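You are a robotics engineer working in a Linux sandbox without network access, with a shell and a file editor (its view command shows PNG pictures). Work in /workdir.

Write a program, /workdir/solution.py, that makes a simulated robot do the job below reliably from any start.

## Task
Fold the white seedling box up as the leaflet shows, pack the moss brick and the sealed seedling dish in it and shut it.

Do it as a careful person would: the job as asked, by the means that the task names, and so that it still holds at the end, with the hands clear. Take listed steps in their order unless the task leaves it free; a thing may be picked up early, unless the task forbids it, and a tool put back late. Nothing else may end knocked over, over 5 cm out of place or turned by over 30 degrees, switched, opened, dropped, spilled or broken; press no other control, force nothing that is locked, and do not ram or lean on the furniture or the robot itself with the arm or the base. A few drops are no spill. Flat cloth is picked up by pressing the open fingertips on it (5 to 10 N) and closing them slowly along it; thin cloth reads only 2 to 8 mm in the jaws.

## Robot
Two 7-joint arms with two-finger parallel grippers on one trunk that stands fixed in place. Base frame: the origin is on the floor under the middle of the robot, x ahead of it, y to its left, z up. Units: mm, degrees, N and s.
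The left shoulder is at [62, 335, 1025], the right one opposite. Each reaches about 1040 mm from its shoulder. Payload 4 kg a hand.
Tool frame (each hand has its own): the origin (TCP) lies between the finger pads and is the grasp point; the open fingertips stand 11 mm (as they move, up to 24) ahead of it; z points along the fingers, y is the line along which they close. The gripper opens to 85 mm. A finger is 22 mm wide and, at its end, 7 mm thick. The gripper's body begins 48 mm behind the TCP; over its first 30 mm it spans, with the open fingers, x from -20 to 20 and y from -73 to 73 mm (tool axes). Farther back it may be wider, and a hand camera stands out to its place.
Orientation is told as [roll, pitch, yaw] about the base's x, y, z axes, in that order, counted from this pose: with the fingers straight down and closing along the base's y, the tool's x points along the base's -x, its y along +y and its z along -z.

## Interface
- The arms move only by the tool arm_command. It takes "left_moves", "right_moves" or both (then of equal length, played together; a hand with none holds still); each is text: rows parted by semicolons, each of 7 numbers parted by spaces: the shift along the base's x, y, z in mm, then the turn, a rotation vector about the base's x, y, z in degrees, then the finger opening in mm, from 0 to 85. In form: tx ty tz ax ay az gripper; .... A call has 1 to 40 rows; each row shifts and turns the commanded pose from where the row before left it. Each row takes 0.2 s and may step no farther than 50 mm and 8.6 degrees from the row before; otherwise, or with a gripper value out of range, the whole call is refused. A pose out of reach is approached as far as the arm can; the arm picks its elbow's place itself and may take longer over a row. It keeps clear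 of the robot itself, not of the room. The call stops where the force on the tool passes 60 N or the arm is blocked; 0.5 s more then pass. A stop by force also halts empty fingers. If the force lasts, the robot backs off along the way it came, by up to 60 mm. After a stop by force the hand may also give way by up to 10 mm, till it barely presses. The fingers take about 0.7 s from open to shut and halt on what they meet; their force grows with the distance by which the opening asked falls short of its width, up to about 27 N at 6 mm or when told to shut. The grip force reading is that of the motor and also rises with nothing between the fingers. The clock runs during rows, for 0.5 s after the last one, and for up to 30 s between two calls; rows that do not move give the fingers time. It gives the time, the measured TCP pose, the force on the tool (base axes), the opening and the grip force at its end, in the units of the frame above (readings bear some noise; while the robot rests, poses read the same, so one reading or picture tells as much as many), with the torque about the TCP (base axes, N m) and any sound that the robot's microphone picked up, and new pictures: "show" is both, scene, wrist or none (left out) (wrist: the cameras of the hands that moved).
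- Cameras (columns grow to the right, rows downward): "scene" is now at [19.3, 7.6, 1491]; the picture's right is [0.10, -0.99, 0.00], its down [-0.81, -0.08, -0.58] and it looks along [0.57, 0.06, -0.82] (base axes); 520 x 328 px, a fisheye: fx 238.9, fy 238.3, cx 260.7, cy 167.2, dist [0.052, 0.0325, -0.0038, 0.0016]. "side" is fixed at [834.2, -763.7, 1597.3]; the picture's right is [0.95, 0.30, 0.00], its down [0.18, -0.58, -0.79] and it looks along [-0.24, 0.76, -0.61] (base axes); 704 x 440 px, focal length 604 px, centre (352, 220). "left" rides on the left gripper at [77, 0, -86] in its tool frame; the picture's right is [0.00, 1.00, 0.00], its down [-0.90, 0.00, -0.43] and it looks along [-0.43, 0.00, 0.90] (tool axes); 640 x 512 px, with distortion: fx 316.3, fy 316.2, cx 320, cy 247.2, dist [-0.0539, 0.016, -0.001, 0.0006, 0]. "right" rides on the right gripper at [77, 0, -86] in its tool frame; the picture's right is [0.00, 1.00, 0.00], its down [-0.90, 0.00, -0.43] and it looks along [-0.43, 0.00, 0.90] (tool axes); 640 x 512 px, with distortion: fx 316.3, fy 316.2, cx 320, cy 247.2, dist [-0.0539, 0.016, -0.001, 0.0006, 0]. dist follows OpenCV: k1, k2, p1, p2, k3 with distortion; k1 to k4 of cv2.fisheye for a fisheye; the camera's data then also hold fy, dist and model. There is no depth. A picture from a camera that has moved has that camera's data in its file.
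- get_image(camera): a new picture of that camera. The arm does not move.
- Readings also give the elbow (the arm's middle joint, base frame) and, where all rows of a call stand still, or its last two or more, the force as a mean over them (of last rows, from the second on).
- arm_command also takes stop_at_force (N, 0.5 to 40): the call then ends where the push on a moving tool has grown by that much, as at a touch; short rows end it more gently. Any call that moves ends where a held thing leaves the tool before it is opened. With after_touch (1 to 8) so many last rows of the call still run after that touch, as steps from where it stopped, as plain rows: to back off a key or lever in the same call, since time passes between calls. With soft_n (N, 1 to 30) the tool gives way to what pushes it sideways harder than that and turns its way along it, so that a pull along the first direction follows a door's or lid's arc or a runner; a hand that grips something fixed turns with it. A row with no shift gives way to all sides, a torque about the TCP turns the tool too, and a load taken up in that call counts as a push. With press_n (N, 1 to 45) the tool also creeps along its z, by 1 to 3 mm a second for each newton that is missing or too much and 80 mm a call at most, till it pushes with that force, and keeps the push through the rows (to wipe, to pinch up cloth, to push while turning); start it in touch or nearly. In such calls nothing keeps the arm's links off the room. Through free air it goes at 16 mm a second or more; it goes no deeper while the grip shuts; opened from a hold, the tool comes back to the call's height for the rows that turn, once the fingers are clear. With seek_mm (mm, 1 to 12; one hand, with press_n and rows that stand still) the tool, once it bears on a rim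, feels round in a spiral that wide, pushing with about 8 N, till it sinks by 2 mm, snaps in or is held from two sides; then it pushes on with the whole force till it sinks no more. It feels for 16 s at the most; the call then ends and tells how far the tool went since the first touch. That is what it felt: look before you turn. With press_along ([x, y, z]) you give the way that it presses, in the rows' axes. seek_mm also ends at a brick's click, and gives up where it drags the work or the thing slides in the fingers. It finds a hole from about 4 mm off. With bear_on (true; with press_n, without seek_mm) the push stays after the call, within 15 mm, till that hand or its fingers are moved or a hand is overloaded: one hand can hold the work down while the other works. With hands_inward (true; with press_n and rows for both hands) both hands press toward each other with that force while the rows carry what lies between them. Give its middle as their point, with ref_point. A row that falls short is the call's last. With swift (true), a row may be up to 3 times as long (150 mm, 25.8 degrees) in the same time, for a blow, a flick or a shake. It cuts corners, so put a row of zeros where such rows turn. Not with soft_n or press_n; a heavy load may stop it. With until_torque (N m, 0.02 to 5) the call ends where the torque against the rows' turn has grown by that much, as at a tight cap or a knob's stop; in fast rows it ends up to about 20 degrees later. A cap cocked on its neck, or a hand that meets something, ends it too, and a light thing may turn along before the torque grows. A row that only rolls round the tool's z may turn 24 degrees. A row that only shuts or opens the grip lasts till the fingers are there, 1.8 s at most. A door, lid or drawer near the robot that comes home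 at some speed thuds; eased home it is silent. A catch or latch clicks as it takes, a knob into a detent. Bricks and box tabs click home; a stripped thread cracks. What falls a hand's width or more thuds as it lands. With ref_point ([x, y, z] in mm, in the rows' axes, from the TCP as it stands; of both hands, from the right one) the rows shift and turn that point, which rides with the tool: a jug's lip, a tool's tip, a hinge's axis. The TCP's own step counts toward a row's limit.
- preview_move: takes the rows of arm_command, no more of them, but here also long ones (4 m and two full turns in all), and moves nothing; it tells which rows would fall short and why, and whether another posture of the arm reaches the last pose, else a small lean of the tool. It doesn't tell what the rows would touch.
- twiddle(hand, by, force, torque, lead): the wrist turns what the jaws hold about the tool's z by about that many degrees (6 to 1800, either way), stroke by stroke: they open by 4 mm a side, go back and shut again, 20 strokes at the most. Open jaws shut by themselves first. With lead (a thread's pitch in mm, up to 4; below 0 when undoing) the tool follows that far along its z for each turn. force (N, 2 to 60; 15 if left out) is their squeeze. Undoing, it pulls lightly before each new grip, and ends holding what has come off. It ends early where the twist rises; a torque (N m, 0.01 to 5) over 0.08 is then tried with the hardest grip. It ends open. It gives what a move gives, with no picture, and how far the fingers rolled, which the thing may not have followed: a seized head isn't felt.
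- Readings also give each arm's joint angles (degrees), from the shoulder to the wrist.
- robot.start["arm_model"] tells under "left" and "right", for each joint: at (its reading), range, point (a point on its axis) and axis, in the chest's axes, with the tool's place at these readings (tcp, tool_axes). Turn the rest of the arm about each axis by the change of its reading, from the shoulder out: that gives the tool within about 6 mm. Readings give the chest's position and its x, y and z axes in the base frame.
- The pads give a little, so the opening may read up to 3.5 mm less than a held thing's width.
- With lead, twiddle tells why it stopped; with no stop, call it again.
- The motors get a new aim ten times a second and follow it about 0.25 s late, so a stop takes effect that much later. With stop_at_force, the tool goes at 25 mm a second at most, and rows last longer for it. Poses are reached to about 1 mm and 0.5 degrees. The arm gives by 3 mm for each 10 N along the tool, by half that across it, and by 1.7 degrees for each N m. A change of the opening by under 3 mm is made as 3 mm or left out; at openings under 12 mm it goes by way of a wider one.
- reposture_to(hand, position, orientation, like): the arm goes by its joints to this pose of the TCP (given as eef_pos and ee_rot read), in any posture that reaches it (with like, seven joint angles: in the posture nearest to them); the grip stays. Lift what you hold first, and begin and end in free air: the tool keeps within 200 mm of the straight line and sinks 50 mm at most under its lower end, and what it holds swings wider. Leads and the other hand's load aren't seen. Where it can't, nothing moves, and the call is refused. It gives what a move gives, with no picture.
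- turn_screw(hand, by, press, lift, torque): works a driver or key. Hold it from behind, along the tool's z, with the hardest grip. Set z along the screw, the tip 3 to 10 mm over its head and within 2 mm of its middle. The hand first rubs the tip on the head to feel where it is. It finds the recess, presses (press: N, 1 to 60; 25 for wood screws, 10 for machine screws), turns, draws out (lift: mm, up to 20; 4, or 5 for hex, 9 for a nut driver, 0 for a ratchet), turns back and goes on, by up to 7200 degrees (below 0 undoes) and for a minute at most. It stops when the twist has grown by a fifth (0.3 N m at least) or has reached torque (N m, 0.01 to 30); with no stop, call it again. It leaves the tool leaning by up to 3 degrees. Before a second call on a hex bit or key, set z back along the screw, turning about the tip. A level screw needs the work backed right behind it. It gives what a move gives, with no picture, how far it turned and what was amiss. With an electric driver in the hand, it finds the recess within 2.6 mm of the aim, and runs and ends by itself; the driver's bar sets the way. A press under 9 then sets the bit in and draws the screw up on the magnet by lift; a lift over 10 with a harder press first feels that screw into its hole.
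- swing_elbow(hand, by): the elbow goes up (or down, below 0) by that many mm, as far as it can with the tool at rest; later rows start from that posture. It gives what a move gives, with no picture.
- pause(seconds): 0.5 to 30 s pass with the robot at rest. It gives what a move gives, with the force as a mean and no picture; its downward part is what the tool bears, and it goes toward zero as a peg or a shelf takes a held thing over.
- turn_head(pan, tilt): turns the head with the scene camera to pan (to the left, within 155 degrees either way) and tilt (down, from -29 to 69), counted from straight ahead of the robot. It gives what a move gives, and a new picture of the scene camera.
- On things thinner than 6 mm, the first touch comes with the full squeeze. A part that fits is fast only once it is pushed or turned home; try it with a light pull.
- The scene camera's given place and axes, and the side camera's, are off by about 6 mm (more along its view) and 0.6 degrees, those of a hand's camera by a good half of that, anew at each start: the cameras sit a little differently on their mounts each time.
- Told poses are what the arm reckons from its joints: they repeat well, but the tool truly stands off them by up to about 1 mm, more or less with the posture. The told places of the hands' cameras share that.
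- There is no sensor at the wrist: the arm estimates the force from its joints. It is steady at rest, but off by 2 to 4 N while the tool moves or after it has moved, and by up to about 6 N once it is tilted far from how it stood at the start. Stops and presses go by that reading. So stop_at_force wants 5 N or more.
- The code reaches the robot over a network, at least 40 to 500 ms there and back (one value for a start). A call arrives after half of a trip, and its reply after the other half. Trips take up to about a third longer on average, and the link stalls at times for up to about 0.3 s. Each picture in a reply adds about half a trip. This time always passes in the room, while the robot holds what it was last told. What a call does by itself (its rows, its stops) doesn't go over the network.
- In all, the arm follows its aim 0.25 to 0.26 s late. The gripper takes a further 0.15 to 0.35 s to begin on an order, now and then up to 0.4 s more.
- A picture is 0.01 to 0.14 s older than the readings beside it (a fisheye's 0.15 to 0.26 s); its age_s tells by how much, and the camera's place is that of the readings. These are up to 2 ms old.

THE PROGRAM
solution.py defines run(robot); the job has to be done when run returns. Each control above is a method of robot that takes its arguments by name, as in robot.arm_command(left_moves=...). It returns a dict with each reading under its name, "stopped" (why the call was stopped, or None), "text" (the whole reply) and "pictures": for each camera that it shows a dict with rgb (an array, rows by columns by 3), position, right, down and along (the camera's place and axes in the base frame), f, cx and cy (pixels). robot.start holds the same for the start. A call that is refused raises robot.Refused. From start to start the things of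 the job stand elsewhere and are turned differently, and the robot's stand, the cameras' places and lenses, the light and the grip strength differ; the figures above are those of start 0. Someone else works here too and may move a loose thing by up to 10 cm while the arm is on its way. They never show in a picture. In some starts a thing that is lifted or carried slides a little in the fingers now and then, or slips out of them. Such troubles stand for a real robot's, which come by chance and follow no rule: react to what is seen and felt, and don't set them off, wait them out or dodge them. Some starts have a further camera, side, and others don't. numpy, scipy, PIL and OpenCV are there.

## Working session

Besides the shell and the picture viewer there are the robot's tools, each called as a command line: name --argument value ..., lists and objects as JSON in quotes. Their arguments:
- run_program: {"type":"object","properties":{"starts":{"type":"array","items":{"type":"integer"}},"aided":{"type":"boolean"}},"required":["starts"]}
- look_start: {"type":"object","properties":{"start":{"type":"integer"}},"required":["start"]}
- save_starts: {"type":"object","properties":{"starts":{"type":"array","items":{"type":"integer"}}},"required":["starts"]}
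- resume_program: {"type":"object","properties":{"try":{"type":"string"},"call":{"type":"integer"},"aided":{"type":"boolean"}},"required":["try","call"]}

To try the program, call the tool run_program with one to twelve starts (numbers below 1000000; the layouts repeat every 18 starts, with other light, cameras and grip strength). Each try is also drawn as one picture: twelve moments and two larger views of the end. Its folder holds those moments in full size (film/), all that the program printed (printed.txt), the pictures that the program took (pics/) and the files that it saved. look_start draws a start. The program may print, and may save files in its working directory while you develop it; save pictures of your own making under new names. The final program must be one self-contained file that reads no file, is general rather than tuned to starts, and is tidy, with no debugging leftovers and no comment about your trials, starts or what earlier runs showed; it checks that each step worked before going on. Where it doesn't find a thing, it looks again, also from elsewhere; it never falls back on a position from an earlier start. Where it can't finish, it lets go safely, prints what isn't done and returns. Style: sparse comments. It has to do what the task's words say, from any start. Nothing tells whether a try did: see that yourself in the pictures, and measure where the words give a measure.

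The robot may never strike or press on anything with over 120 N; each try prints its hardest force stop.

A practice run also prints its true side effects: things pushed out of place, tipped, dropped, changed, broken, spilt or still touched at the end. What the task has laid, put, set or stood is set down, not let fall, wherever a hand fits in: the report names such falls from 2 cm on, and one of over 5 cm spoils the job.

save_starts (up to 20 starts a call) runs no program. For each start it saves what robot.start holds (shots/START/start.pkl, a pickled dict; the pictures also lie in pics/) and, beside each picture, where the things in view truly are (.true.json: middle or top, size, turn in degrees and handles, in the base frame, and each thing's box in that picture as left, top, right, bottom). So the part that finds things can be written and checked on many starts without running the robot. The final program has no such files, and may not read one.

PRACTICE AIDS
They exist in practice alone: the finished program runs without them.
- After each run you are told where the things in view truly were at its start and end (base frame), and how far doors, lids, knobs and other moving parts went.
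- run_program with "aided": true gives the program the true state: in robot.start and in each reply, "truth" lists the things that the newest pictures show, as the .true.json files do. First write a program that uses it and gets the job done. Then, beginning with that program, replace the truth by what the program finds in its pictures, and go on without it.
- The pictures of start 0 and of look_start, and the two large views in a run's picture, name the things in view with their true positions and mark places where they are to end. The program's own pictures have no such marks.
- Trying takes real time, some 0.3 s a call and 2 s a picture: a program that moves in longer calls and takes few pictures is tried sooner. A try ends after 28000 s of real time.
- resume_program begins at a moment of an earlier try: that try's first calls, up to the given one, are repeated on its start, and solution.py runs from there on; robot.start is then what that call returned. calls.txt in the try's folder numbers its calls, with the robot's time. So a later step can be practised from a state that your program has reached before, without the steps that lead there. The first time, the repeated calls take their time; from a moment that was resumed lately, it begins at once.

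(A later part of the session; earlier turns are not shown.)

```bash
cd /workdir; cat src/a_base.py src/b_arms.py src/c_box.py
```

```text
"""Fold the seedling box, pack the moss brick and the dish, and shut the lid.

Box frame: origin on the table under the middle of the box's floor, u to its right,
v toward the lid, z up. Units are mm, degrees and N.
"""
import copy
import re
from collections import Counter, namedtuple

import cv2
import numpy as np
from scipy import ndimage
from scipy.spatial.transform import Rotation

X, Y, Z = np.eye(3)
SIDE = {'right': 1, 'left': -1}
OTHER = {'right': 'left', 'left': 'right'}
TABLE = 740.0

Pose = namedtuple('Pose', 'p R g')


class Trouble(Exception):
    """A step did not go as it should."""


def unit(v):
    v = np.asarray(v, float)
    return v / np.linalg.norm(v, axis=-1, keepdims=True)


def cs(angle):
    return np.cos(np.radians(angle)), np.sin(np.radians(angle))


def wrap(angle, period=360):
    return (angle + period / 2) % period - period / 2


def excess(value, limit, scale):
    return (np.maximum(value - limit, 0) / scale) ** 2


def heading(v):
    return np.degrees(np.arctan2(v[..., 1], v[..., 0]))


def turned(vector):
    return Rotation.from_rotvec(np.array(vector, float), degrees=True).as_matrix()


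def turn_between(R0, R1):
    return Rotation.from_matrix(R1 @ R0.T).as_rotvec(degrees=True)


def spin(angle):
    c, s = cs(angle)
    return np.array([[c, -s, 0], [s, c, 0], [0, 0, 1]])


# ---------------------------------------------------------------- arms

DOWN = np.diag([1.0, -1.0, -1.0])
RPY_ZERO = np.diag([-1.0, 1.0, -1.0])
OUTER, INNER, MIDDLE = (11, 0, 0), (-11, 0, 0), (0, 0, 0)  # fingertip edges: camera side, far side
CAMERA = np.array([77, 0, -86])
SWIVEL = 30


def tool(azimuth, lean_u=0, lean_v=0):
    """Fingers down, camera toward `azimuth`, wrist leaning toward +u and +v."""
    return turned(-lean_v * X) @ turned(lean_u * Y) @ spin(azimuth) @ DOWN


def tool_angles(R):
    lean_u = np.degrees(np.arcsin(-R[0, 2]))
    lean_v = np.degrees(np.arctan2(-R[1, 2], -R[2, 2]))
    return np.array([heading(DOWN @ tool(0, lean_u, lean_v).T @ R[:, 0]), lean_u, lean_v])


def finger_reach(opening):
    """How far the fingertips stand ahead of the TCP."""
    return np.sqrt(57.5 ** 2 - (opening / 2 - 5.5) ** 2) - 33


def hand_spheres(pose):
    """The gripper, its camera and the wrist as rows of x, y, z, radius."""
    p, R, g = pose
    tip, half = finger_reach(min(g, 85)), g / 2
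    chains = [[(0, s * (half + 3), tip - 4, 12), (0, s * (half + 8), tip - 38, 15), (0, s * (half / 3 + 42), -62, 23)] for s in (-1, 1)]
    chains += [[(0, 0, -80, 36), (0, 0, -190, 48), (0, 0, -310, 55)]]
    spheres = np.vstack([np.linspace(a, b, 4) for chain in chains for a, b in zip(chain, chain[1:])] + [(84, 0, -98, 27)])
    return np.c_[p + spheres[:, :3] @ R.T, spheres[:, 3]]


class Frame:
    """A frame on the table, mirrored so that hand `a` works on its +u side and `b` on the other."""

    def __init__(self, place, a='right'):
        self.a, self.b = a, OTHER[a]
        self.origin = np.array([place[0], place[1], TABLE])
        self.axes = spin(place[2]) @ np.diag([SIDE[a], 1, 1])

    def __call__(self, u, v, z, R, g=0, edge=MIDDLE):
        """The pose that puts this edge of the fingertips at (u, v, z)."""
        offset = R @ (np.array(edge, float) + finger_reach(g) * Z)
        return Pose(self.origin + self.axes @ (np.array([u, v, z], float) - offset),
                    self.axes @ R @ np.diag([1, SIDE[self.a], 1]), g)

    def way(self, u, v, z):
        return self.axes @ np.array([u, v, z], float)

    def local(self, point):
        return self.axes.T @ (point - self.origin)


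class Linkage:
    """Kinematics of one arm."""

    def __init__(self, model, chest, side):
        self.side = side
        self.zero, self.range = np.array(model['at']), np.array(model['range'])
        self.points, self.axes = np.array(model['point']) + chest, np.array(model['axis'])
        self.tcp, self.R = np.array(model['tcp']) + chest, np.array(model['tool_axes']).T
        self.shoulder = self.points[1]
        self.upper, self.fore, self.hand = np.linalg.norm(
            np.diff([*self.points[1::2], self.tcp], axis=0), axis=1)

    def forward(self, q):
        R, t, points, axes = np.eye(3), np.zeros(3), [], []
        for point, axis, angle in zip(self.points, self.axes, q - self.zero):
            points.append(R @ point + t)
            axes.append(R @ axis)
            Q = turned(unit(axis) * angle)
            t, R = t + R @ (point - Q @ point), R @ Q
        return R @ self.tcp + t, R @ self.R, np.array(points), np.array(axes)

    def circle(self, wrist):
        along = unit(wrist - self.shoulder)
        up = unit(Z - along[..., 2:] * along)
        return along, up, self.side * np.cross(along, up)

    def swivel(self, q):
        """The elbow's angle outward from straight above the line from shoulder to wrist."""
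        points = self.forward(q)[2]
        _, up, out = self.circle(points[5])
        arm = points[3] - self.shoulder
        return np.degrees(np.arctan2(arm @ out, arm @ up))

    def posture(self, p, R):
        """Wrist, elbow, stretch and last joint's angle for TCP poses, with the elbow a little out."""
        wrist = p - self.hand * R[..., 2]
        stretch = np.linalg.norm(wrist - self.shoulder, axis=-1)
        along, up, out = self.circle(wrist)
        d = np.minimum(stretch, self.upper + self.fore - 1)[..., None]
        ahead = (self.upper ** 2 - self.fore ** 2 + d ** 2) / (2 * d)
        c, s = cs(SWIVEL)
        elbow = self.shoulder + ahead * along + np.sqrt(np.maximum(self.upper ** 2 - ahead ** 2, 0)) * (c * up + s * out)
        fore = wrist - elbow
        roll = np.degrees(np.arctan2((fore * R[..., 1]).sum(-1), (fore * R[..., 0]).sum(-1)))
        return wrist, elbow, stretch, self.side * roll

    def strain(self, p, R):
        """How awkward TCP poses are: 0 is easy, from about 1 on the arm is near a limit."""
        wrist, _, stretch, roll = self.posture(p, R)
        return (excess(stretch, 675, 45) + excess(stretch, 718, 8) + excess(np.abs(roll), 135, 30) + excess(np.abs(roll), 165, 8)
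                + excess(-stretch, -340, 60) + excess(-wrist[..., 0], -255, 45) + excess(self.side * wrist[..., 1], 150, 120))

    def within_reach(self, pose):
        """The pose, drawn level toward the shoulder if it is too far."""
        wrist, _, stretch, _ = self.posture(pose.p, pose.R)
        return pose._replace(p=pose.p + 1.3 * max(0, stretch - 720) * unit((self.shoulder - wrist) * [1, 1, 0]))

    def solve(self, p, R, q):
        q = np.array(q, float)
        for _ in range(60):
            tcp, axes_now, points, axes = self.forward(q)
            swivel = self.swivel(q)
            miss = np.r_[(p - tcp) / 300, np.radians(turn_between(axes_now, R)), np.radians(SWIVEL - swivel)]
            if np.abs(miss).max() < 2e-3:
                return q if np.all((q > self.range[:, 0]) & (q < self.range[:, 1])) else None
            slope = [10 * (self.swivel(q + 0.1 * d) - swivel) for d in np.eye(7)[:4]] + [0, 0, 0]
            J = np.vstack([np.cross(axes, tcp - points).T / 300, axes.T, slope])
            step = np.degrees(J.T @ np.linalg.solve(J @ J.T + 1e-3 * np.eye(7), miss))
            q += step * min(1, 20 / np.abs(step).max())
        return None


class Arms:
    """Keeps the commanded poses and turns waypoints into rows."""

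    def __init__(self, robot):
        self.robot, self.reply, self.clicks = robot, robot.start, 0
        chest = np.array(self.reply['chest position'])
        self.linkage = {h: Linkage(robot.start['arm_model'][h], chest, SIDE[h]) for h in SIDE}
        self.doubt = dict.fromkeys(SIDE, 0.2)
        self.aim = {h: self.measured(h)._replace(g=min(85.0, self.width(h))) for h in SIDE}

    def hear(self, reply):
        self.reply = reply
        self.clicks += len(re.findall('heard:.*click', reply['text']))

    def measured(self, h):
        R = Rotation.from_euler('xyz', self.reply[h + '_ee_rot'], degrees=True).as_matrix() @ RPY_ZERO
        return Pose(np.array(self.reply[h + '_eef_pos']), R, self.width(h))

    def width(self, h):
        return self.reply[h + '_grip_width']

    def force(self, h):
        return np.array(self.reply[h + '_ft_force'])

    def joints(self, h):
        return np.array(self.reply[h + '_joint angles'])

    def spheres(self):
        spheres = []
        for h in SIDE:
            shoulder, elbow, wrist = np.c_[self.linkage[h].forward(self.joints(h))[2][1::2], [60, 60, 55]]
            spheres += [hand_spheres(self.measured(h)), np.linspace(shoulder, elbow, 7), np.linspace(elbow, wrist, 6)]
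        return np.vstack(spheres)

    def tip(self, h, edge=MIDDLE):
        p, R, g = self.measured(h)
        return p + R @ (np.array(edge) + finger_reach(min(g, 85)) * Z)

    def shifted(self, h, by=(0, 0, 0), g=None):
        p, R, now = self.aim[h]
        return Pose(p + by, R, now if g is None else g)

    def anchor(self, h):
        """Take the measured pose as the commanded one, which the robot has changed by itself."""
        self.aim[h] = self.measured(h)._replace(g=self.aim[h].g)
        self.doubt[h] = 100.0

    def settle(self, h):
        """In free air the measured place tells the commanded one."""
        gain = self.doubt[h] / (self.doubt[h] + 0.2)
        self.aim[h] = self.shifted(h, gain * (self.measured(h).p - self.aim[h].p))
        self.doubt[h] = max(0.1, (1 - gain) * self.doubt[h])

    def rows(self, paths, step):
        rows = []
        now = {h: self.aim[h] for h in paths}
        for k in range(max(map(len, paths.values()))):
            goal = {h: path[min(k, len(path) - 1)] for h, path in paths.items()}
            leg = {h: np.r_[goal[h].p - now[h].p, turn_between(now[h].R, goal[h].R)] for h in paths}
            size = max(max(np.linalg.norm(d[:3]) / step, np.linalg.norm(d[3:]) / 8) for d in leg.values())
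            n = max(1, int(np.ceil(size - 1e-6)))
            rows += [(k, {h: np.r_[leg[h] / n, goal[h].g] for h in paths})] * n
            now = goal
        return rows

    def play(self, paths, step=45, carrying=False, **options):
        """Run waypoints for one or both hands. True if a force that was asked for ended the move."""
        rows = self.rows(paths, step)
        for first in range(0, len(rows), 40):
            batch = rows[first:first + 40]
            moves = {h + '_moves': ';'.join(' '.join('%.3f' % x for x in row[h]) for _, row in batch) for h in paths}
            self.hear(self.robot.arm_command(**moves, **options))
            stopped = self.reply['stopped']
            last = re.search(r'row (\d+)', stopped or '')
            batch = batch[:int(last.group(1))] if last else batch
            for h in paths:
                p, R, _ = self.aim[h]
                for _, row in batch:
                    p, R = p + row[h][:3], turned(row[h][3:6]) @ R
                self.aim[h] = Pose(p, R, batch[-1][1][h][6])
                if 'press_n' in options:
                    self.aim[h], self.doubt[h] = self.aim[h]._replace(p=self.measured(h).p), 100.0
            short = re.search(r'short by ([\d.]+) mm', self.reply['text'])
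            if not stopped and not short:
                continue
            for h in paths:
                self.anchor(h)
            if stopped and 'as much as was asked' in stopped:
                return True
            if stopped and 'left the tool' in stopped and not carrying:
                rest = {h: path[min(batch[-1][0], len(path) - 1):] for h, path in paths.items()}
                return self.play(rest, step, **options)
            raise Trouble(stopped or 'a pose is out of reach')
        return False

    def move(self, h, *path, **options):
        return self.play({h: path}, **options)

    def free(self, h, *path, **options):
        """A move that ends in free air."""
        self.move(h, *path, **options)
        self.settle(h)

    def grip(self, h, opening, **options):
        self.move(h, *[self.shifted(h, g=opening)] * 3, **options)

    def wait(self, seconds):
        self.hear(self.robot.pause(seconds=seconds))

    def bear(self, h, force, shear=(0, 0, 0)):
        rows = [self.shifted(h, share * np.array(shear)) for share in (0, 0, 0, 0.5, 1, 1)]
        self.move(h, *rows, press_n=force, press_along=[0, 0, -1], bear_on=True)

    def route(self, h, goal, height):
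        """Up to `height`, across and down, rolling the way that the last joint allows."""
        start = self.aim[h]
        first, change = tool_angles(start.R), tool_angles(goal.R) - tool_angles(start.R)
        roll = SIDE[h] * (self.linkage[h].posture(goal.p, goal.R)[3] - self.joints(h)[6])
        change[0] = roll + wrap(change[0] - roll)
        p0, p1 = [np.r_[q.p[:2], max(q.p[2], TABLE + height + 24)] for q in (start, goal)]
        across = [Pose(p0 + (p1 - p0) * t, tool(*first + change * t), goal.g) for t in (0.25, 0.5, 0.75, 1)]
        return [*map(self.linkage[h].within_reach, [start._replace(p=p0), *across]), goal]

    def travel(self, goals, height=0, **options):
        self.play({h: self.route(h, goal, height) for h, goal in goals.items()}, **options)
        for h in goals:
            self.settle(h)

    def park(self, *hands):
        poses = {h: Frame((410, 0, -90), h)(390, 0, 300, tool(5, 14), 85) for h in hands}
        self.travel(poses, 200)
        for h in hands:
            self.mind_elbow(h)

    def viewpoint(self, h, target, azimuth, distance):
        """An easy pose from which the hand's camera sees the target clear of the fingers."""
        leans = np.array([(u, v) for u in range(-40, 41, 10) for v in range(-40, 41, 10)])
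        R = np.array([tool(azimuth, *lean) for lean in leans])
        p = target - R @ (CAMERA + distance * unit([-0.3, 0, 1]))
        best = np.argmin(self.linkage[h].strain(p, R) + (leans ** 2).sum(1) / 2500)
        return Pose(p[best], R[best], 85)

    def mind_elbow(self, h):
        """Bring an elbow that has wandered back to a little outward."""
        if 5 < self.linkage[h].swivel(self.joints(h)) < 75:
            return
        p, R, _ = self.aim[h]
        q = self.linkage[h].solve(p, R, self.joints(h))
        if q is None:
            return
        rpy = Rotation.from_matrix(R @ RPY_ZERO).as_euler('xyz', degrees=True)
        try:
            self.reply = self.robot.reposture_to(hand=h, position=p.tolist(), orientation=rpy.tolist(), like=q.tolist())
        except self.robot.Refused:
            return
        if self.reply['stopped']:
            self.anchor(h)
        else:
            self.doubt[h] = 0.2


# ---------------------------------------------------------------- the box

HALF_U, HALF_V, WALL, RIDGE, INNER_WALL = 86.5, 66.5, 41.0, 7.0, 38.0
LID_U, LID, WING, FLAP, TAB, CARD = 82.0, 122.8, 33.0, 32.7, 3.0, 2.8
LID_FOLD = HALF_V + WALL
FLAP_FOLD = LID_FOLD + LID
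LOCKED = {'front': 89.5, 'top': 93, 'inner': 86, 'left side': 90.5, 'right side': 90.5, 'left front ear': 90, 'right front ear': 90}
SHUT = {'back': 87, 'lid': 93, 'flap': 86}

Panel = namedtuple('Panel', 'parent fold outward corners cut')


def blank_panels():
    """Each panel as it lies flat: its fold, its corners and which of its edges are cut."""
    def whole(parent, fold, outward, half, cut):
        corners = half + [(-u, v) for u, v in half[::-1]]
        return Panel(parent, fold, outward, corners, cut + cut[-2::-1] + '0')

    panels = {
        'floor': whole(None, (0, 0), (0, 1), [(HALF_U, -HALF_V), (HALF_U, HALF_V)], '00'),
        'front': whole('floor', (0, -HALF_V), (0, -1), [(87.3, -HALF_V), (87.3, -107.5)], '10'),
        'top': whole('front', (0, -107.5), (0, -1), [(85, -107.5), (85, -114.5)], '00'),
        'inner': whole('top', (0, -114.5), (0, -1), [(83, -114.5), (80, -152.5)], '11'),
        'back': whole('floor', (0, HALF_V), (0, 1), [(HALF_U, HALF_V), (HALF_U, LID_FOLD)], '10'),
        'lid': whole('back', (0, LID_FOLD), (0, 1), [(LID_U, LID_FOLD), (LID_U, FLAP_FOLD)], '00'),
        'flap': whole('lid', (0, FLAP_FOLD), (0, 1), [(77, FLAP_FOLD), (66, FLAP_FOLD + FLAP)], '11'),
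    }
    for h, s in SIDE.items():
        def half(parent, fold, outward, corners, cut):
            return Panel(parent, (s * fold[0], fold[1]), (s * outward[0], outward[1]),
                         [(s * u, v) for u, v in corners], cut)
        panels[h + ' side'] = half('floor', (HALF_U, 0), (1, 0), [
            (HALF_U, -63.2), (127.5, -63.2), (127.5, 63.2), (HALF_U, 63.2)], '0100')
        panels[h + ' front ear'] = half(h + ' side', (0, -63.2), (0, -1), [
            (88.5, -63.2), (88.5, -115), (115.5, -115), (125.5, -95), (125.5, -63.2)], '11110')
        panels[h + ' back ear'] = half(h + ' side', (0, 63.2), (0, 1), [
            (88.5, 63.2), (88.5, 110.5), (117.5, 110.5), (125.5, 91), (125.5, 63.2)], '11110')
        panels[h + ' wing'] = half('lid', (LID_U, 0), (1, 0), [
            (LID_U, 112), (88, 114), (105, 130), (115, 150), (115, 211), (LID_U, 223)], '011110')
    return panels


PANELS = blank_panels()
NAMES = list(PANELS)
HINGES = NAMES[1:]
SLOTS = [[(s * u, v) for u, v in ((29.5, -62.5), (66, -62.5), (66, -58), (29.5, -58))] for s in (-1, 1)]

Item = namedtuple('Item', 'name length width slot')
BRICK, DISH = Item('moss brick', 75, 48, -28), Item('seedling dish', 54, 54, 39)
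ITEM_HEIGHT = 17


def sides_of(corners):
    """Start, end and outward normal of each side of a convex polygon."""
    start = np.c_[corners, np.zeros(len(corners))]
    end = np.roll(start, -1, axis=0)
    normal = unit(np.cross(end - start, Z))
    return start, end, normal * np.sign(((start - start.mean(0)) * normal).sum(1, keepdims=True))


def edge_samples(spacing=5):
    """Points along all edges: panel, place, outward normal, and the panel across the fold (-1 cut, -2 slot)."""
    rows = []

    def add(k, start, end, normal, across):
        length = np.linalg.norm(end - start)
        n = max(1, round((length - 4) / spacing))
        rows.extend((k, start + (end - start) * (2 + (length - 4) * (i + 0.5) / n) / length, normal, across) for i in range(n))

    for k, (name, panel) in enumerate(PANELS.items()):
        for start, end, normal, cut in zip(*sides_of(panel.corners), panel.cut):
            folds = [j for j, (other, p) in enumerate(PANELS.items()) if p.parent and name in (other, p.parent)
                     and max(abs((q[:2] - p.fold) @ p.outward) for q in (start, end)) < 0.1]
            if cut == '1':
                add(k, start, end, normal, -1)
            elif folds:
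                add(k, start, end, normal, folds[0] if folds[0] != k else NAMES.index(panel.parent))
    for slot in SLOTS:
        for start, end, normal in zip(*sides_of(slot)):
            add(0, start, end, -normal, -2)
    panel, point, normal, across = (np.array(column) for column in zip(*rows))
    point[(point[:, 1] < -152) & (np.abs(np.abs(point[:, 0]) - 47) < 17), 1] -= TAB
    return panel, point, normal, across


def half_planes():
    planes = np.zeros((len(PANELS), 6, 3))
    for k, panel in enumerate(PANELS.values()):
        start, _, normal = sides_of(panel.corners)
        planes[k, :len(start)] = np.c_[normal[:, :2], -(start * normal).sum(1)]
    return planes


def family(name):
    """The panel and all that hang on it."""
    return [name] + [kin for child, panel in PANELS.items() if panel.parent == name for kin in family(child)]


EDGE_PANEL, EDGE_POINT, EDGE_NORMAL, EDGE_ACROSS = edge_samples()
HALF_PLANES = half_planes()
LID_POINT = np.mgrid[-70:71:14, LID_FOLD + 12:FLAP_FOLD:14, 0:1].reshape(3, -1).T


class Box:
    """Where the box is and how far each panel is folded. Tipped, it lies on its back wall."""

    def __init__(self, place, angle=None, tipped=False):
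        self.place = np.array([place[0], place[1], wrap(place[2])], float)
        self.angle = dict(angle or dict.fromkeys(HINGES, 0.0))
        self.tipped = tipped

    def but(self, place=None, angle=(), tipped=None):
        return Box(self.place if place is None else place, {**self.angle, **dict(angle)}, self.tipped if tipped is None else tipped)

    def locked(self):
        """Only its tabs keep the front wall upright."""
        return bool(self.angle['front'] > 78)

    def shut(self):
        """Only its flap keeps the lid down."""
        return bool(self.angle['back'] + self.angle['lid'] > 174)

    def loose_folds(self):
        held = list(LOCKED) * self.locked() + family('back') * self.shut()
        return [name for name in HINGES if name not in held]

    def frames(self):
        """For each panel, the turn and shift that take its flat mid-plane to the base frame."""
        frames = {'floor': np.eye(4)}
        for name in HINGES:
            parent, fold, outward = PANELS[name][:3]
            (c, s), out, hinge = cs(self.angle[name]), np.r_[outward, 0], np.eye(4)
            hinge[:3, :3] += (c - 1) * (np.outer(out, out) + np.outer(Z, Z)) + s * (np.outer(Z, out) - np.outer(out, Z))
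            hinge[:3, 3] = (np.eye(3) - hinge[:3, :3])[:, :2] @ fold
            frames[name] = frames[parent] @ hinge
        base = np.eye(4)
        base[:3] = np.c_[spin(self.place[2]), [*self.place[:2], TABLE + CARD / 2]]
        if self.tipped:
            base = base @ np.linalg.inv(frames['back'])
        T = base @ np.array(list(frames.values()))
        return T[:, :3, :3], T[:, :3, 3]

    def points(self):
        """Points along the panels' edges and across the lid."""
        (R, t), k, lid = self.frames(), EDGE_PANEL[::3], NAMES.index('lid')
        return np.vstack([np.einsum('nij,nj->ni', R[k], EDGE_POINT[::3]) + t[k], LID_POINT @ R[lid].T + t[lid]])

    def height(self):
        return self.points()[:, 2].max() - TABLE

    def outside_tray(self, xy):
        """How far these points are outside the walls."""
        return (np.abs((xy - self.place[:2]) @ spin(self.place[2])[:2, :2]) - [HALF_U, HALF_V]).max(-1)
```

```bash
cd /workdir; cat src/f_steps.py
```

```text
# ---------------------------------------------------------------- folding

TIP_CORNERS = np.array([[x, s * y, z] for x in (-11, 11) for s in (-1, 1) for y, z in ((7, 0), (13, -6))], float)


def first_corner(R, normal):
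    """The corner of the shut fingertips that first meets a face with this normal."""
    return TIP_CORNERS[np.argmin(TIP_CORNERS @ R.T @ normal)]


def front_point(front, top, inner, along, off=1.5):
    """(v, z) of a point on the outside of the inner front wall."""
    v, z = -HALF_V, CARD / 2
    for angle, length in ((front, WALL), (front + top, RIDGE), (front + top + inner, along)):
        c, s = cs(angle)
        v, z = v - length * c, z + length * s
    return v - off * s, z - off * c


def lid_point(*parts):
    """(v, z) of a point on the outside of the lid or its flap, from (angle, length) of each panel."""
    v, z, total = HALF_V, CARD / 2, 0
    for angle, length in parts:
        total += angle
        c, s = cs(total)
        v, z = v + length * c, z + length * s
    return np.array([v + CARD / 2 * s, z - CARD / 2 * c])


class Folder:
    """The folds, each written for hand `a` on the +u side of a mirrored frame."""

    def __init__(self, arms, eyes, planner):
        self.arms, self.eyes, self.planner = arms, eyes, planner

    @property
    def box(self):
        return self.eyes.box

    def frame(self, a):
        return Frame(self.box.place, a)

    def look(self, a, *hands):
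        self.eyes.look(hands or SIDE)
        return self.frame(a)

    def hold(self, h, pose, force):
        """Come down on the card, feeling for anything in the way, and keep it pressed down, braced against the other hand."""
        self.arms.move(h, pose._replace(p=np.r_[pose.p[:2], self.arms.aim[h].p[2]]))
        if self.arms.move(h, pose, stop_at_force=12) and self.arms.measured(h).p[2] > pose.p[2] + 6:
            raise Trouble('something is under the holding hand')
        self.arms.bear(h, force, 4 * unit((self.arms.aim[OTHER[h]].p - pose.p) * [1, 1, 0]))

    def pinned(self, a, *hands):
        """The frame of a box that is held; it must still be where the holding hand expected it."""
        before = self.box
        w = self.look(a, *hands)
        if shifted_by(before, self.box) > 14:
            raise Trouble('the box has been moved')
        return w

    def let_go(self, h, rise=85):
        g = min(85, self.arms.aim[h].g + 8)
        self.arms.free(h, self.arms.shifted(h, 15 * Z, g), self.arms.shifted(h, rise * Z, g))

    def crease(self, h, at, width, start, end, dwell=0):
        """Raise a flat panel by its edge, then bend it to `end`. at(r, z, lean): r runs out from the fold.

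        The longer the card is kept bent, the less it springs back.
        """
        arms = self.arms
        if start < 22:
            arms.move(h, at(width + 8, 70), at(width + 5, 8), at(width + 3.5, -4))
            arc = [at(3.5 + width * cs(t)[0], width * cs(t)[1]) for t in range(8, 49, 8)]
            inward = unit(at(0, 0).p - at(10, 0).p)
            self.note('down %s' % arms.force(OTHER[h]), h, INNER)
            unload = [at(width + 3.5, z) for z in (-4, -4, -3, -3, -2, -1.3, -0.6, 0, 1, 2.5)]
            arms.move(h, *unload, *arc, press_n=15, press_along=inward.tolist())
            self.note('pried %s' % arms.force(OTHER[h]), h, INNER)
            arms.free(h, at(width + 12, 26))
        else:
            arms.move(h, at(width + 12, 70))

        def against(t):
            c, s = cs(t)
            if t <= 90:
                return at((width - 3 * c) * c + 1.5 * s, width * s - 11, max(0, t - 50) / 4)
            r = width - 11
            return at(r * c + 1.5 * s, 1.5 + r * s - 1.5 * c, np.clip(min((t - 50) / 4, (170 - t) / 2), 0, 20))

        arms.move(h, at(width + 8, 2), *map(against, range(20, end, 10)), against(end), against(end))
        if dwell:
            arms.wait(dwell)
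        self.note('deepest', h, INNER)
        back = [against(t) for t in (150, 120, 100, 85) if t < end]
        arms.free(h, *back, at(15 if end > 160 else 40, 35, 15), at(40, 90, 10))

    def fold_side(self, side):
        (a, b, swing), w = self.planner.hands_for('sides', side), self.frame(side)
        holder = swing @ tool(180, -22)
        self.eyes.expect({side + ' side': 95, side + ' front ear': -43, side + ' back ear': -43})
        self.arms.travel({a: w(150, 0, 100, tool(0)), b: w(-35, 0, 90, holder, 50, OUTER)}, 85)
        w = self.look(side)
        self.hold(b, w(-35, 0, 7, holder, 50, OUTER), 36)
        w = self.pinned(side, a)
        self.crease(a, lambda r, z, lean=0: w(HALF_U + r, 0, z, tool(0, lean), 0, INNER),
                    WALL, self.box.angle[side + ' side'], 180, 7)
        self.let_go(b)
        self.eyes.judge()

    def fold_ears(self, side):
        arms, (a, b, swing), w = self.arms, self.planner.hands_for('sides', side), self.frame(side)
        holder, R = swing @ tool(180, -25), tool(0, 10)
        self.eyes.expect({side + ' side': 92, side + ' front ear': 87, side + ' back ear': 87})
        arms.travel({a: w(125, 0, 100, R), b: w(-40, 0, 90, holder, 20, OUTER)}, 85)
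        w = self.look(side)
        self.hold(b, w(-40, 0, 7, holder, 20, OUTER), 36)
        w = self.pinned(side, a)
        for end, wall in ((-1, 'front'), (1, 'back')):
            name = '%s %s ear' % (side, wall)
            if self.box.angle[name] > 82 or self.box.angle[wall] > 18:
                continue
            # The rising finger keeps the ear's corner out of the creases that it has to cross.
            arc = [(96 - 38 * cs(t)[1], 70 + 38 * cs(t)[0], 5 + t / 6) for t in range(0, 61, 10)]
            bend = (50, 65, 13), (50, 42, 10), (58, 26, 9), (67, 18, 9), (73, 16, 9), (73, 16, 9)
            arms.move(a, *[w(u, end * v, z, R) for u, v, z in ((146, 90, 80), (146, 90, 18), (140, 92, 5), (118, 100, 5))])
            if arms.move(a, *[w(u, end * v, z, R) for u, v, z in arc], stop_at_force=12):
                raise Trouble('the %s has caught' % name)
            arms.free(a, *[w(u, end * v, z, R) for u, v, z in (*bend, (48, 14, 12), (44, 14, 30), (44, 14, 80))])
        arms.free(a, *[w(u, 0, z, R, 0, INNER) for u, z in ((112, 80), (112, 28), (95, 28), (85, 28), (85, 28), (100, 30), (110, 100))])
        self.let_go(b)
        self.eyes.judge()

    def raise_front(self, a):
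        """Pry the inner wall off the table, then lift the front wall by it."""
        arms, w = self.arms, self.frame(a)
        holder = tool(90, 0, 30)
        self.eyes.expect({'front': 41, 'top': 4, 'inner': 22}, {'top': 3, 'inner': 22})

        def at(v, z, lean=0):
            return w(0, v, z, tool(90, 0, -lean), 0, OUTER)

        arms.travel({w.a: at(-165, 100), w.b: w(0, 5, 100, holder, 44, OUTER)}, 90)
        w = self.look(a)
        self.hold(w.b, w(0, 5, 7, holder, 44, OUTER), 42)
        w = self.pinned(a)
        rest = self.box.angle['inner']
        if rest < 17:
            arms.move(a, at(-162, 8), at(-158, -3.5), at(-153, -3), at(-150, -2))
            self.note('down', a, OUTER)
            was = 0
            for angles, dip in (((0, 0, 0, 0, 0, 2, 4, 7, 12, 18, 26), 5), ((32, 38, 44, 50, 55, 57), 32)):
                arc = [w.way(0, -39 * (cs(t)[0] - cs(was)[0]), 39 * (cs(t)[1] - cs(was)[1])) for t in angles]
                arms.move(a, *[arms.shifted(a, by) for by in arc], press_n=18,
                          press_along=w.way(0, cs(dip)[0], -cs(dip)[1]).tolist())
                was = angles[-1]
            arms.wait(4)
            self.note('pried', a, OUTER)
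            arms.free(a, at(-156, 36), at(-180, 36))
            rest = 22

        def lift(front, top, inner, back=0):
            if front + top + inner < 70:
                v, z = front_point(front, top, inner, INNER_WALL, 0) + 15 * np.array([cs(20)[1], -cs(20)[0]])
            else:
                v, z = front_point(front, top, inner, 23)
            return at(v - back, max(z, 8.5), 20)

        rising = [(0, 1, rest, 12), (0, 1, rest), *[(t, 13, rest + 15) for t in (12, 24, 36, 48, 60, 72, 84)]]
        arms.move(a, *[lift(*q) for q in [*rising, (60, 6, rest + 3), (40, 4, rest, 10)] for _ in range(3)])
        arms.free(a, at(-150, 110, 10))
        self.let_go(w.b, 90)
        self.eyes.judge()

    def roll_front(self, a):
        """Roll the front wall over the ears, squeeze it flat and press its tabs into the slots."""
        arms, w = self.arms, self.frame(a)
        holder, sprung = tool(90, 0, 26), [{'front': 52, 'top': 40, 'inner': 76}, {'front': 46, 'top': 10, 'inner': 45}]
        self.eyes.expect(*sprung)
        arms.travel({a: w(50, -120, 110, tool(0, 12)), w.b: w(-20, 25, 100, holder, 24, OUTER)}, 90)
        w = self.look(a)
        self.hold(w.b, w(-20, 25, 7, holder, 24, OUTER), 36)
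        w = self.pinned(a)

        def finger(v, z, back):
            return w(27, v, z, tool(0, 8, back))

        def wipe(top, inner, along, back, deep):
            c, s = cs(90 + top + inner)
            normal, R = np.array([0, -s, -c]), tool(0, 8, back)
            return finger(*front_point(90, top, inner, along, CARD / 2 - deep - R @ first_corner(R, normal) @ normal), back)

        def astride(inside, outside, z, back=0):
            gap = inside - outside
            return w(38, inside - gap / 2, z + gap / 2 * cs(back)[1], tool(0, 20, back), gap, OUTER)

        closing = (-40, -75, 29), (-46, -73, 23), (-50, -72, 16), (-55, -71, 15)
        if self.box.angle['top'] + self.box.angle['inner'] < 75:
            raising = (-165, 90, -10), (-160, 30, -18), (-138, 34, -18), (-118, 42, -15), (-98, 50, -9), (-82, 56, -3)
            wiping = (5, 25, 13, 0, 1), (10, 42, 17, 2, 3), (15, 52, 21, 6, 3.5), (20, 60, 25, 10, 3), (20, 70, 28, 13, 3)
            straddling = (-37, -37, 47, 12), (-36, -55, 46, 12), (-36, -68, 45, 12), (-35, -80, 44, 10), (-34, -77, 35, 3)
            arms.move(a, *[finger(*q) for q in raising], *[wipe(*q) for q in wiping for _ in range(2)])
        else:
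            straddling = (-20, -82, 44, -15), (-7, -69, 51, -15), (-32, -69, 46, -15), (-34, -72, 38, -5)
            arms.move(a, *[astride(*q, -15) for q in ((-40, -115, 100), (-40, -115, 42), (-32, -98, 42))])
        self.note('wipe', a)
        arms.move(a, *[astride(*q) for q in (*straddling, *closing) for _ in range(3)])
        self.note('straddle', a)
        arms.grip(a, 0)
        for _ in range(8):
            if 12 < arms.width(a) < 26:  # the tabs have caught on the floor
                self.note('caught', a)
                arms.move(a, *[arms.shifted(a, 3 * Z)] * 3)
        self.note('squeezed', a)
        if not 6 < arms.width(a) < 12:
            raise Trouble('the front wall is not between the fingers')
        self.let_go(w.b, 70)
        if self.press_tabs(w):
            self.eyes.expect(LOCKED, *sprung)
        arms.bear(w.b, 5)
        self.note('eased', w.b)
        arms.grip(a, 36)
        arms.free(a, arms.shifted(a, w.way(12, 0, 35)), arms.shifted(a, w.way(35, 0, 95)))
        arms.free(w.b, arms.shifted(w.b, 60 * Z))
        self.eyes.judge()

    def press_tabs(self, w):
        """Both hands push the squeezed wall down till its tabs click. Easing the grip lets them find their slots."""
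        arms, R = self.arms, tool(90, -20, 15)
        arms.free(w.b, w(-55, -62, 75, R), w(-55, -62, 54, R))
        clicks = arms.clicks
        for force in (25, 45):
            arms.bear(w.b, force)
        for _ in range(5):
            for force in (45, 2):
                arms.bear(w.a, force)
                self.note('press', w.a)
            if arms.clicks > clicks:
                return True
            arms.grip(w.a, 14)
            arms.wait(2)
            self.note('eased', w.a)
            arms.grip(w.a, 0)
        return False

    def raise_back(self, a):
        """Hold the back wall down and tip the tray up against it."""
        arms, w = self.arms, self.frame(a)
        holder, R = tool(90, 0, 36), tool(90, 0, -20)
        self.eyes.expect({'back': 35}, tipped=True)

        def on_front(angle, far=131, high=30):
            c, s = cs(angle)
            return w(0, HALF_V - far * c + high * s, CARD / 2 + far * s + high * c, R, 0, OUTER)

        arms.travel({w.a: on_front(0, 150, 100), w.b: w(0, 103, 90, holder, 40, OUTER)}, 90)
        w = self.look(a)
        self.hold(w.b, w(0, 103, 7, holder, 40, OUTER), 30)
        w = self.pinned(a)
        arms.move(a, on_front(0, 150, 70), on_front(0, 145))
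        if arms.move(a, *[on_front(t) for t in range(0, 51, 5)], stop_at_force=13):
            arms.free(a, on_front(0, 160))
            raise Trouble('a back ear keeps the tray from tipping')
        self.note('50', a, OUTER)
        arms.free(a, *[on_front(t) for t in range(55, 91, 5)], on_front(90),
                  *[on_front(t, 134) for t in (80, 70, 60, 50, 42)], on_front(40, 175))
        self.let_go(w.b, 110)
        self.eyes.judge()

    def fold_wing(self, side):
        (a, b, swing), w = self.planner.hands_for('wings', side), self.frame(side)
        holder = swing @ tool(180, -25)
        self.eyes.expect({side + ' wing': 98})
        self.arms.travel({a: w(140, 180, 100, tool(0)), b: w(-35, 180, 90, holder, 30, OUTER)}, 85)
        w = self.look(side)
        self.hold(b, w(-35, 180, 7, holder, 30, OUTER), 36)
        w = self.pinned(side, a)
        self.crease(a, lambda r, z, lean=0: w(LID_U + r, 180, z, tool(0, lean), 0, INNER),
                    WING, self.box.angle[side + ' wing'], 185, 2.5)
        self.let_go(b)
        self.eyes.judge()

    def fold_flap(self, a):
        """Only a light crease: the flap's spring is what keeps the lid shut."""
        w = self.frame(a)
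        holder = tool(0, 30)
        self.eyes.expect({'flap': 45})
        self.arms.travel({w.b: w(-30, 270, 100, tool(90)), w.a: w(32, 155, 90, holder, 20, OUTER)}, 85)
        w = self.look(a)
        self.hold(w.a, w(32, 155, 7, holder, 20, OUTER), 36)
        w = self.pinned(a, w.b)
        self.crease(w.b, lambda r, z, lean=0: w(-18, FLAP_FOLD + r, z, tool(90, 0, lean), 0, INNER),
                    FLAP, self.box.angle['flap'], 100)
        self.arms.travel({w.b: w(-110, 220, 110, tool(135))})
        self.let_go(w.a)
        self.eyes.judge()

    def set_tray_down(self, h):
        arms, w = self.arms, self.frame(h)
        R = tool(90)
        self.eyes.expect({}, tipped=False)
        arms.travel({h: w(0, 60, 160, R)}, 150)
        arms.move(h, w(0, 28, 60, R))
        arms.move(h, w(0, 28, 5, R), step=6)
        arms.free(h, w(0, 0, 140, R))
        self.eyes.judge([h])

    def raise_lid(self, a):
        """Hand `a` holds the tray by a side while `b` brings the lid forward, till it holds it by its edge."""
        arms, w = self.arms, self.frame(a)
        R = tool(90, 0, 6)

        def on_side(out, g):
            return w(HALF_U, -35 - out * cs(25)[1], 26 + out * cs(25)[0], tool(270, 0, -25), g)

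        def on_edge(back, lid, dv, dz):
            return w(-45, *lid_point((back, WALL), (lid, LID + 1.3)) + (dv, dz), R, 0, INNER)

        def behind(back, lid, along=110):
            return on_edge(back, lid, 0, -14) if back + lid < 89 else w(-45, *lid_point((back, WALL), (lid, along)), R, 0, INNER)

        arms.travel({a: on_side(90, 30), w.b: w(-60, 215, 200, R)}, 190)
        w = self.look(a)
        arms.move(a, on_side(40, 30))
        if arms.move(a, on_side(0, 30), stop_at_force=8):
            raise Trouble('a finger has come down on something')
        arms.grip(a, 0)
        if arms.width(a) < 0.8:
            raise Trouble('the side wall is not between the fingers')
        arms.move(a, arms.shifted(a, -4 * Z))
        back, lid = self.box.angle['back'], min(self.box.angle['lid'], 30)
        arms.move(w.b, on_edge(back, lid, 22, 40), on_edge(back, lid, 22, -14), *[behind(t, lid) for t in np.linspace(back, 87, 8)],
                  *[behind(90, t) for t in np.arange(lid, 37, 6)], behind(90, 37, 117), behind(90, 38, 125), *[on_edge(90, 38, -9, -0.5)] * 2)
        self.note('seated %.1f' % arms.width(a), w.b)
        arms.grip(a, 20)
        arms.free(a, on_side(40, 20), w(150, -100, 110, tool(270, 0, -25)))
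        arms.move(w.b, on_edge(90, 44, -9, -0.5), on_edge(90, 50, -9, -0.5))
        self.note('50', w.b)

    def shut_lid(self, a):
        """One finger guides the flap in behind the front wall, the other presses the lid; hand `b` backs the box."""
        arms, w = self.arms, self.frame(a)

        def astride(v, z, lean=15):
            return w(44, v, z, tool(0, 6, -lean), 45, (0, 22.5, 0))

        def on_flap(lid, flap):
            return astride(*lid_point((90, WALL), (lid, LID), (flap, 22)))

        def backstop(v, z):
            return w(0, v, z, tool(90, 0, 12), 80, INNER)

        self.eyes.expect(SHUT, {'back': 52, 'lid': 46, 'flap': 52}, {'back': 48, 'lid': 22})
        self.raise_lid(a)
        w = self.frame(a)
        arms.travel({a: w(130, -60, 160, tool(0, 6, -15), 45)})
        arms.move(a, astride(-48, 145), on_flap(51, 55))
        self.note('taken', a)
        arms.move(w.b, arms.shifted(w.b, w.way(0, 5, 20)), w(-45, 60, 140, tool(90, 0, 12), 80))
        arms.move(w.b, backstop(90, 80), backstop(78, 32), backstop(67.5, 32))
        self.note('backstop', w.b)
        give, inward = 0, w.way(0, 1, 0)
        for q in [(56, 72), (62, 86), (66, 99), (69, 107), (69, 107), (72, 105), (75, 103)]:
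            pose = on_flap(*q)
            arms.move(a, pose._replace(p=pose.p + give * inward))
            give = min(12, give + (pose.p - arms.measured(a).p + arms.measured(w.b).p - backstop(67.5, 32).p) @ inward)
            self.note('tuck %.1f' % give, a)
        arms.move(a, astride(give - 55, 49), astride(give / 2 - 57, 48, 8), astride(-58, 46, 0), astride(-59, 43, 0), stop_at_force=25)
        self.note('down', a)
        if arms.tip(a)[2] > TABLE + 49:
            raise Trouble('the flap is not inside the front wall')
        arms.play({a: [astride(-60, 60, 0), astride(-75, 150, 0)], w.b: [backstop(90, 40), backstop(100, 150)]})
        self.eyes.judge()

    def press_lid(self, h):
        """Push home a lid whose flap is already behind the front wall."""
        w, R = self.frame(h), tool(0)
        self.eyes.expect(SHUT)
        self.arms.travel({h: w(20, -35, 150, R)}, 120)
        w = self.look(h, h)
        self.arms.move(h, w(20, -35, 85, R))
        self.arms.move(h, w(20, -35, 42, R), stop_at_force=35)
        self.arms.free(h, w(20, -35, 150, R))
        self.eyes.judge([h])

    def slide(self, shift):
        """Press a fingertip on the flat blank and draw it over the table. It lags behind the finger."""
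        arms, start = self.arms, self.box.place
        h = 'left' if start[1] > 0 else 'right'

        def on_floor(z):
            return Pose(np.r_[laid_out(self.box.place[None], [(0, 54)])[0, 0], TABLE + finger_reach(0) + z], tool(-30 * SIDE[h]), 0)

        arms.park(OTHER[h])
        arms.travel({h: on_floor(90)}, 85)
        self.look(h, h)
        self.hold(h, on_floor(5), 15)
        arms.move(h, arms.shifted(h, shift), step=6, press_n=15)
        arms.free(h, arms.shifted(h, 140 * Z))
        self.eyes.box = self.box.but(self.box.place + 0.85 * shift)
        self.eyes.look([h], 30)

    def drag(self, h, pinch, way):
        """Take the box by a raised side and draw it over the table."""
        arms = self.arms

        def on_side(place, out, g):
            p, R = (part[0] for part in carried(pinch, place[None]))
            return Pose(p - out * R[:, 2], R, g)

        arms.park(OTHER[h])
        arms.travel({h: on_side(self.box.place, 85, 30)}, max(85, self.box.height() + 15))
        arms.mind_elbow(h)
        self.pinned(h, h)
        arms.move(h, on_side(self.box.place, 30, 30))
        if arms.move(h, on_side(self.box.place, 0, 30), stop_at_force=8):
            raise Trouble('a finger has come down on something')
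        arms.grip(h, 0)
        if arms.width(h) < 0.8:
            raise Trouble('the side wall is not between the fingers')
        arms.move(h, *[on_side(place, 0, 0) for place in way], step=20)
        arms.grip(h, 30)
        arms.free(h, on_side(way[-1], 30, 30), on_side(way[-1], 85, 30))
        self.eyes.box = self.box.but(way[-1])
        self.look(h, h)
```

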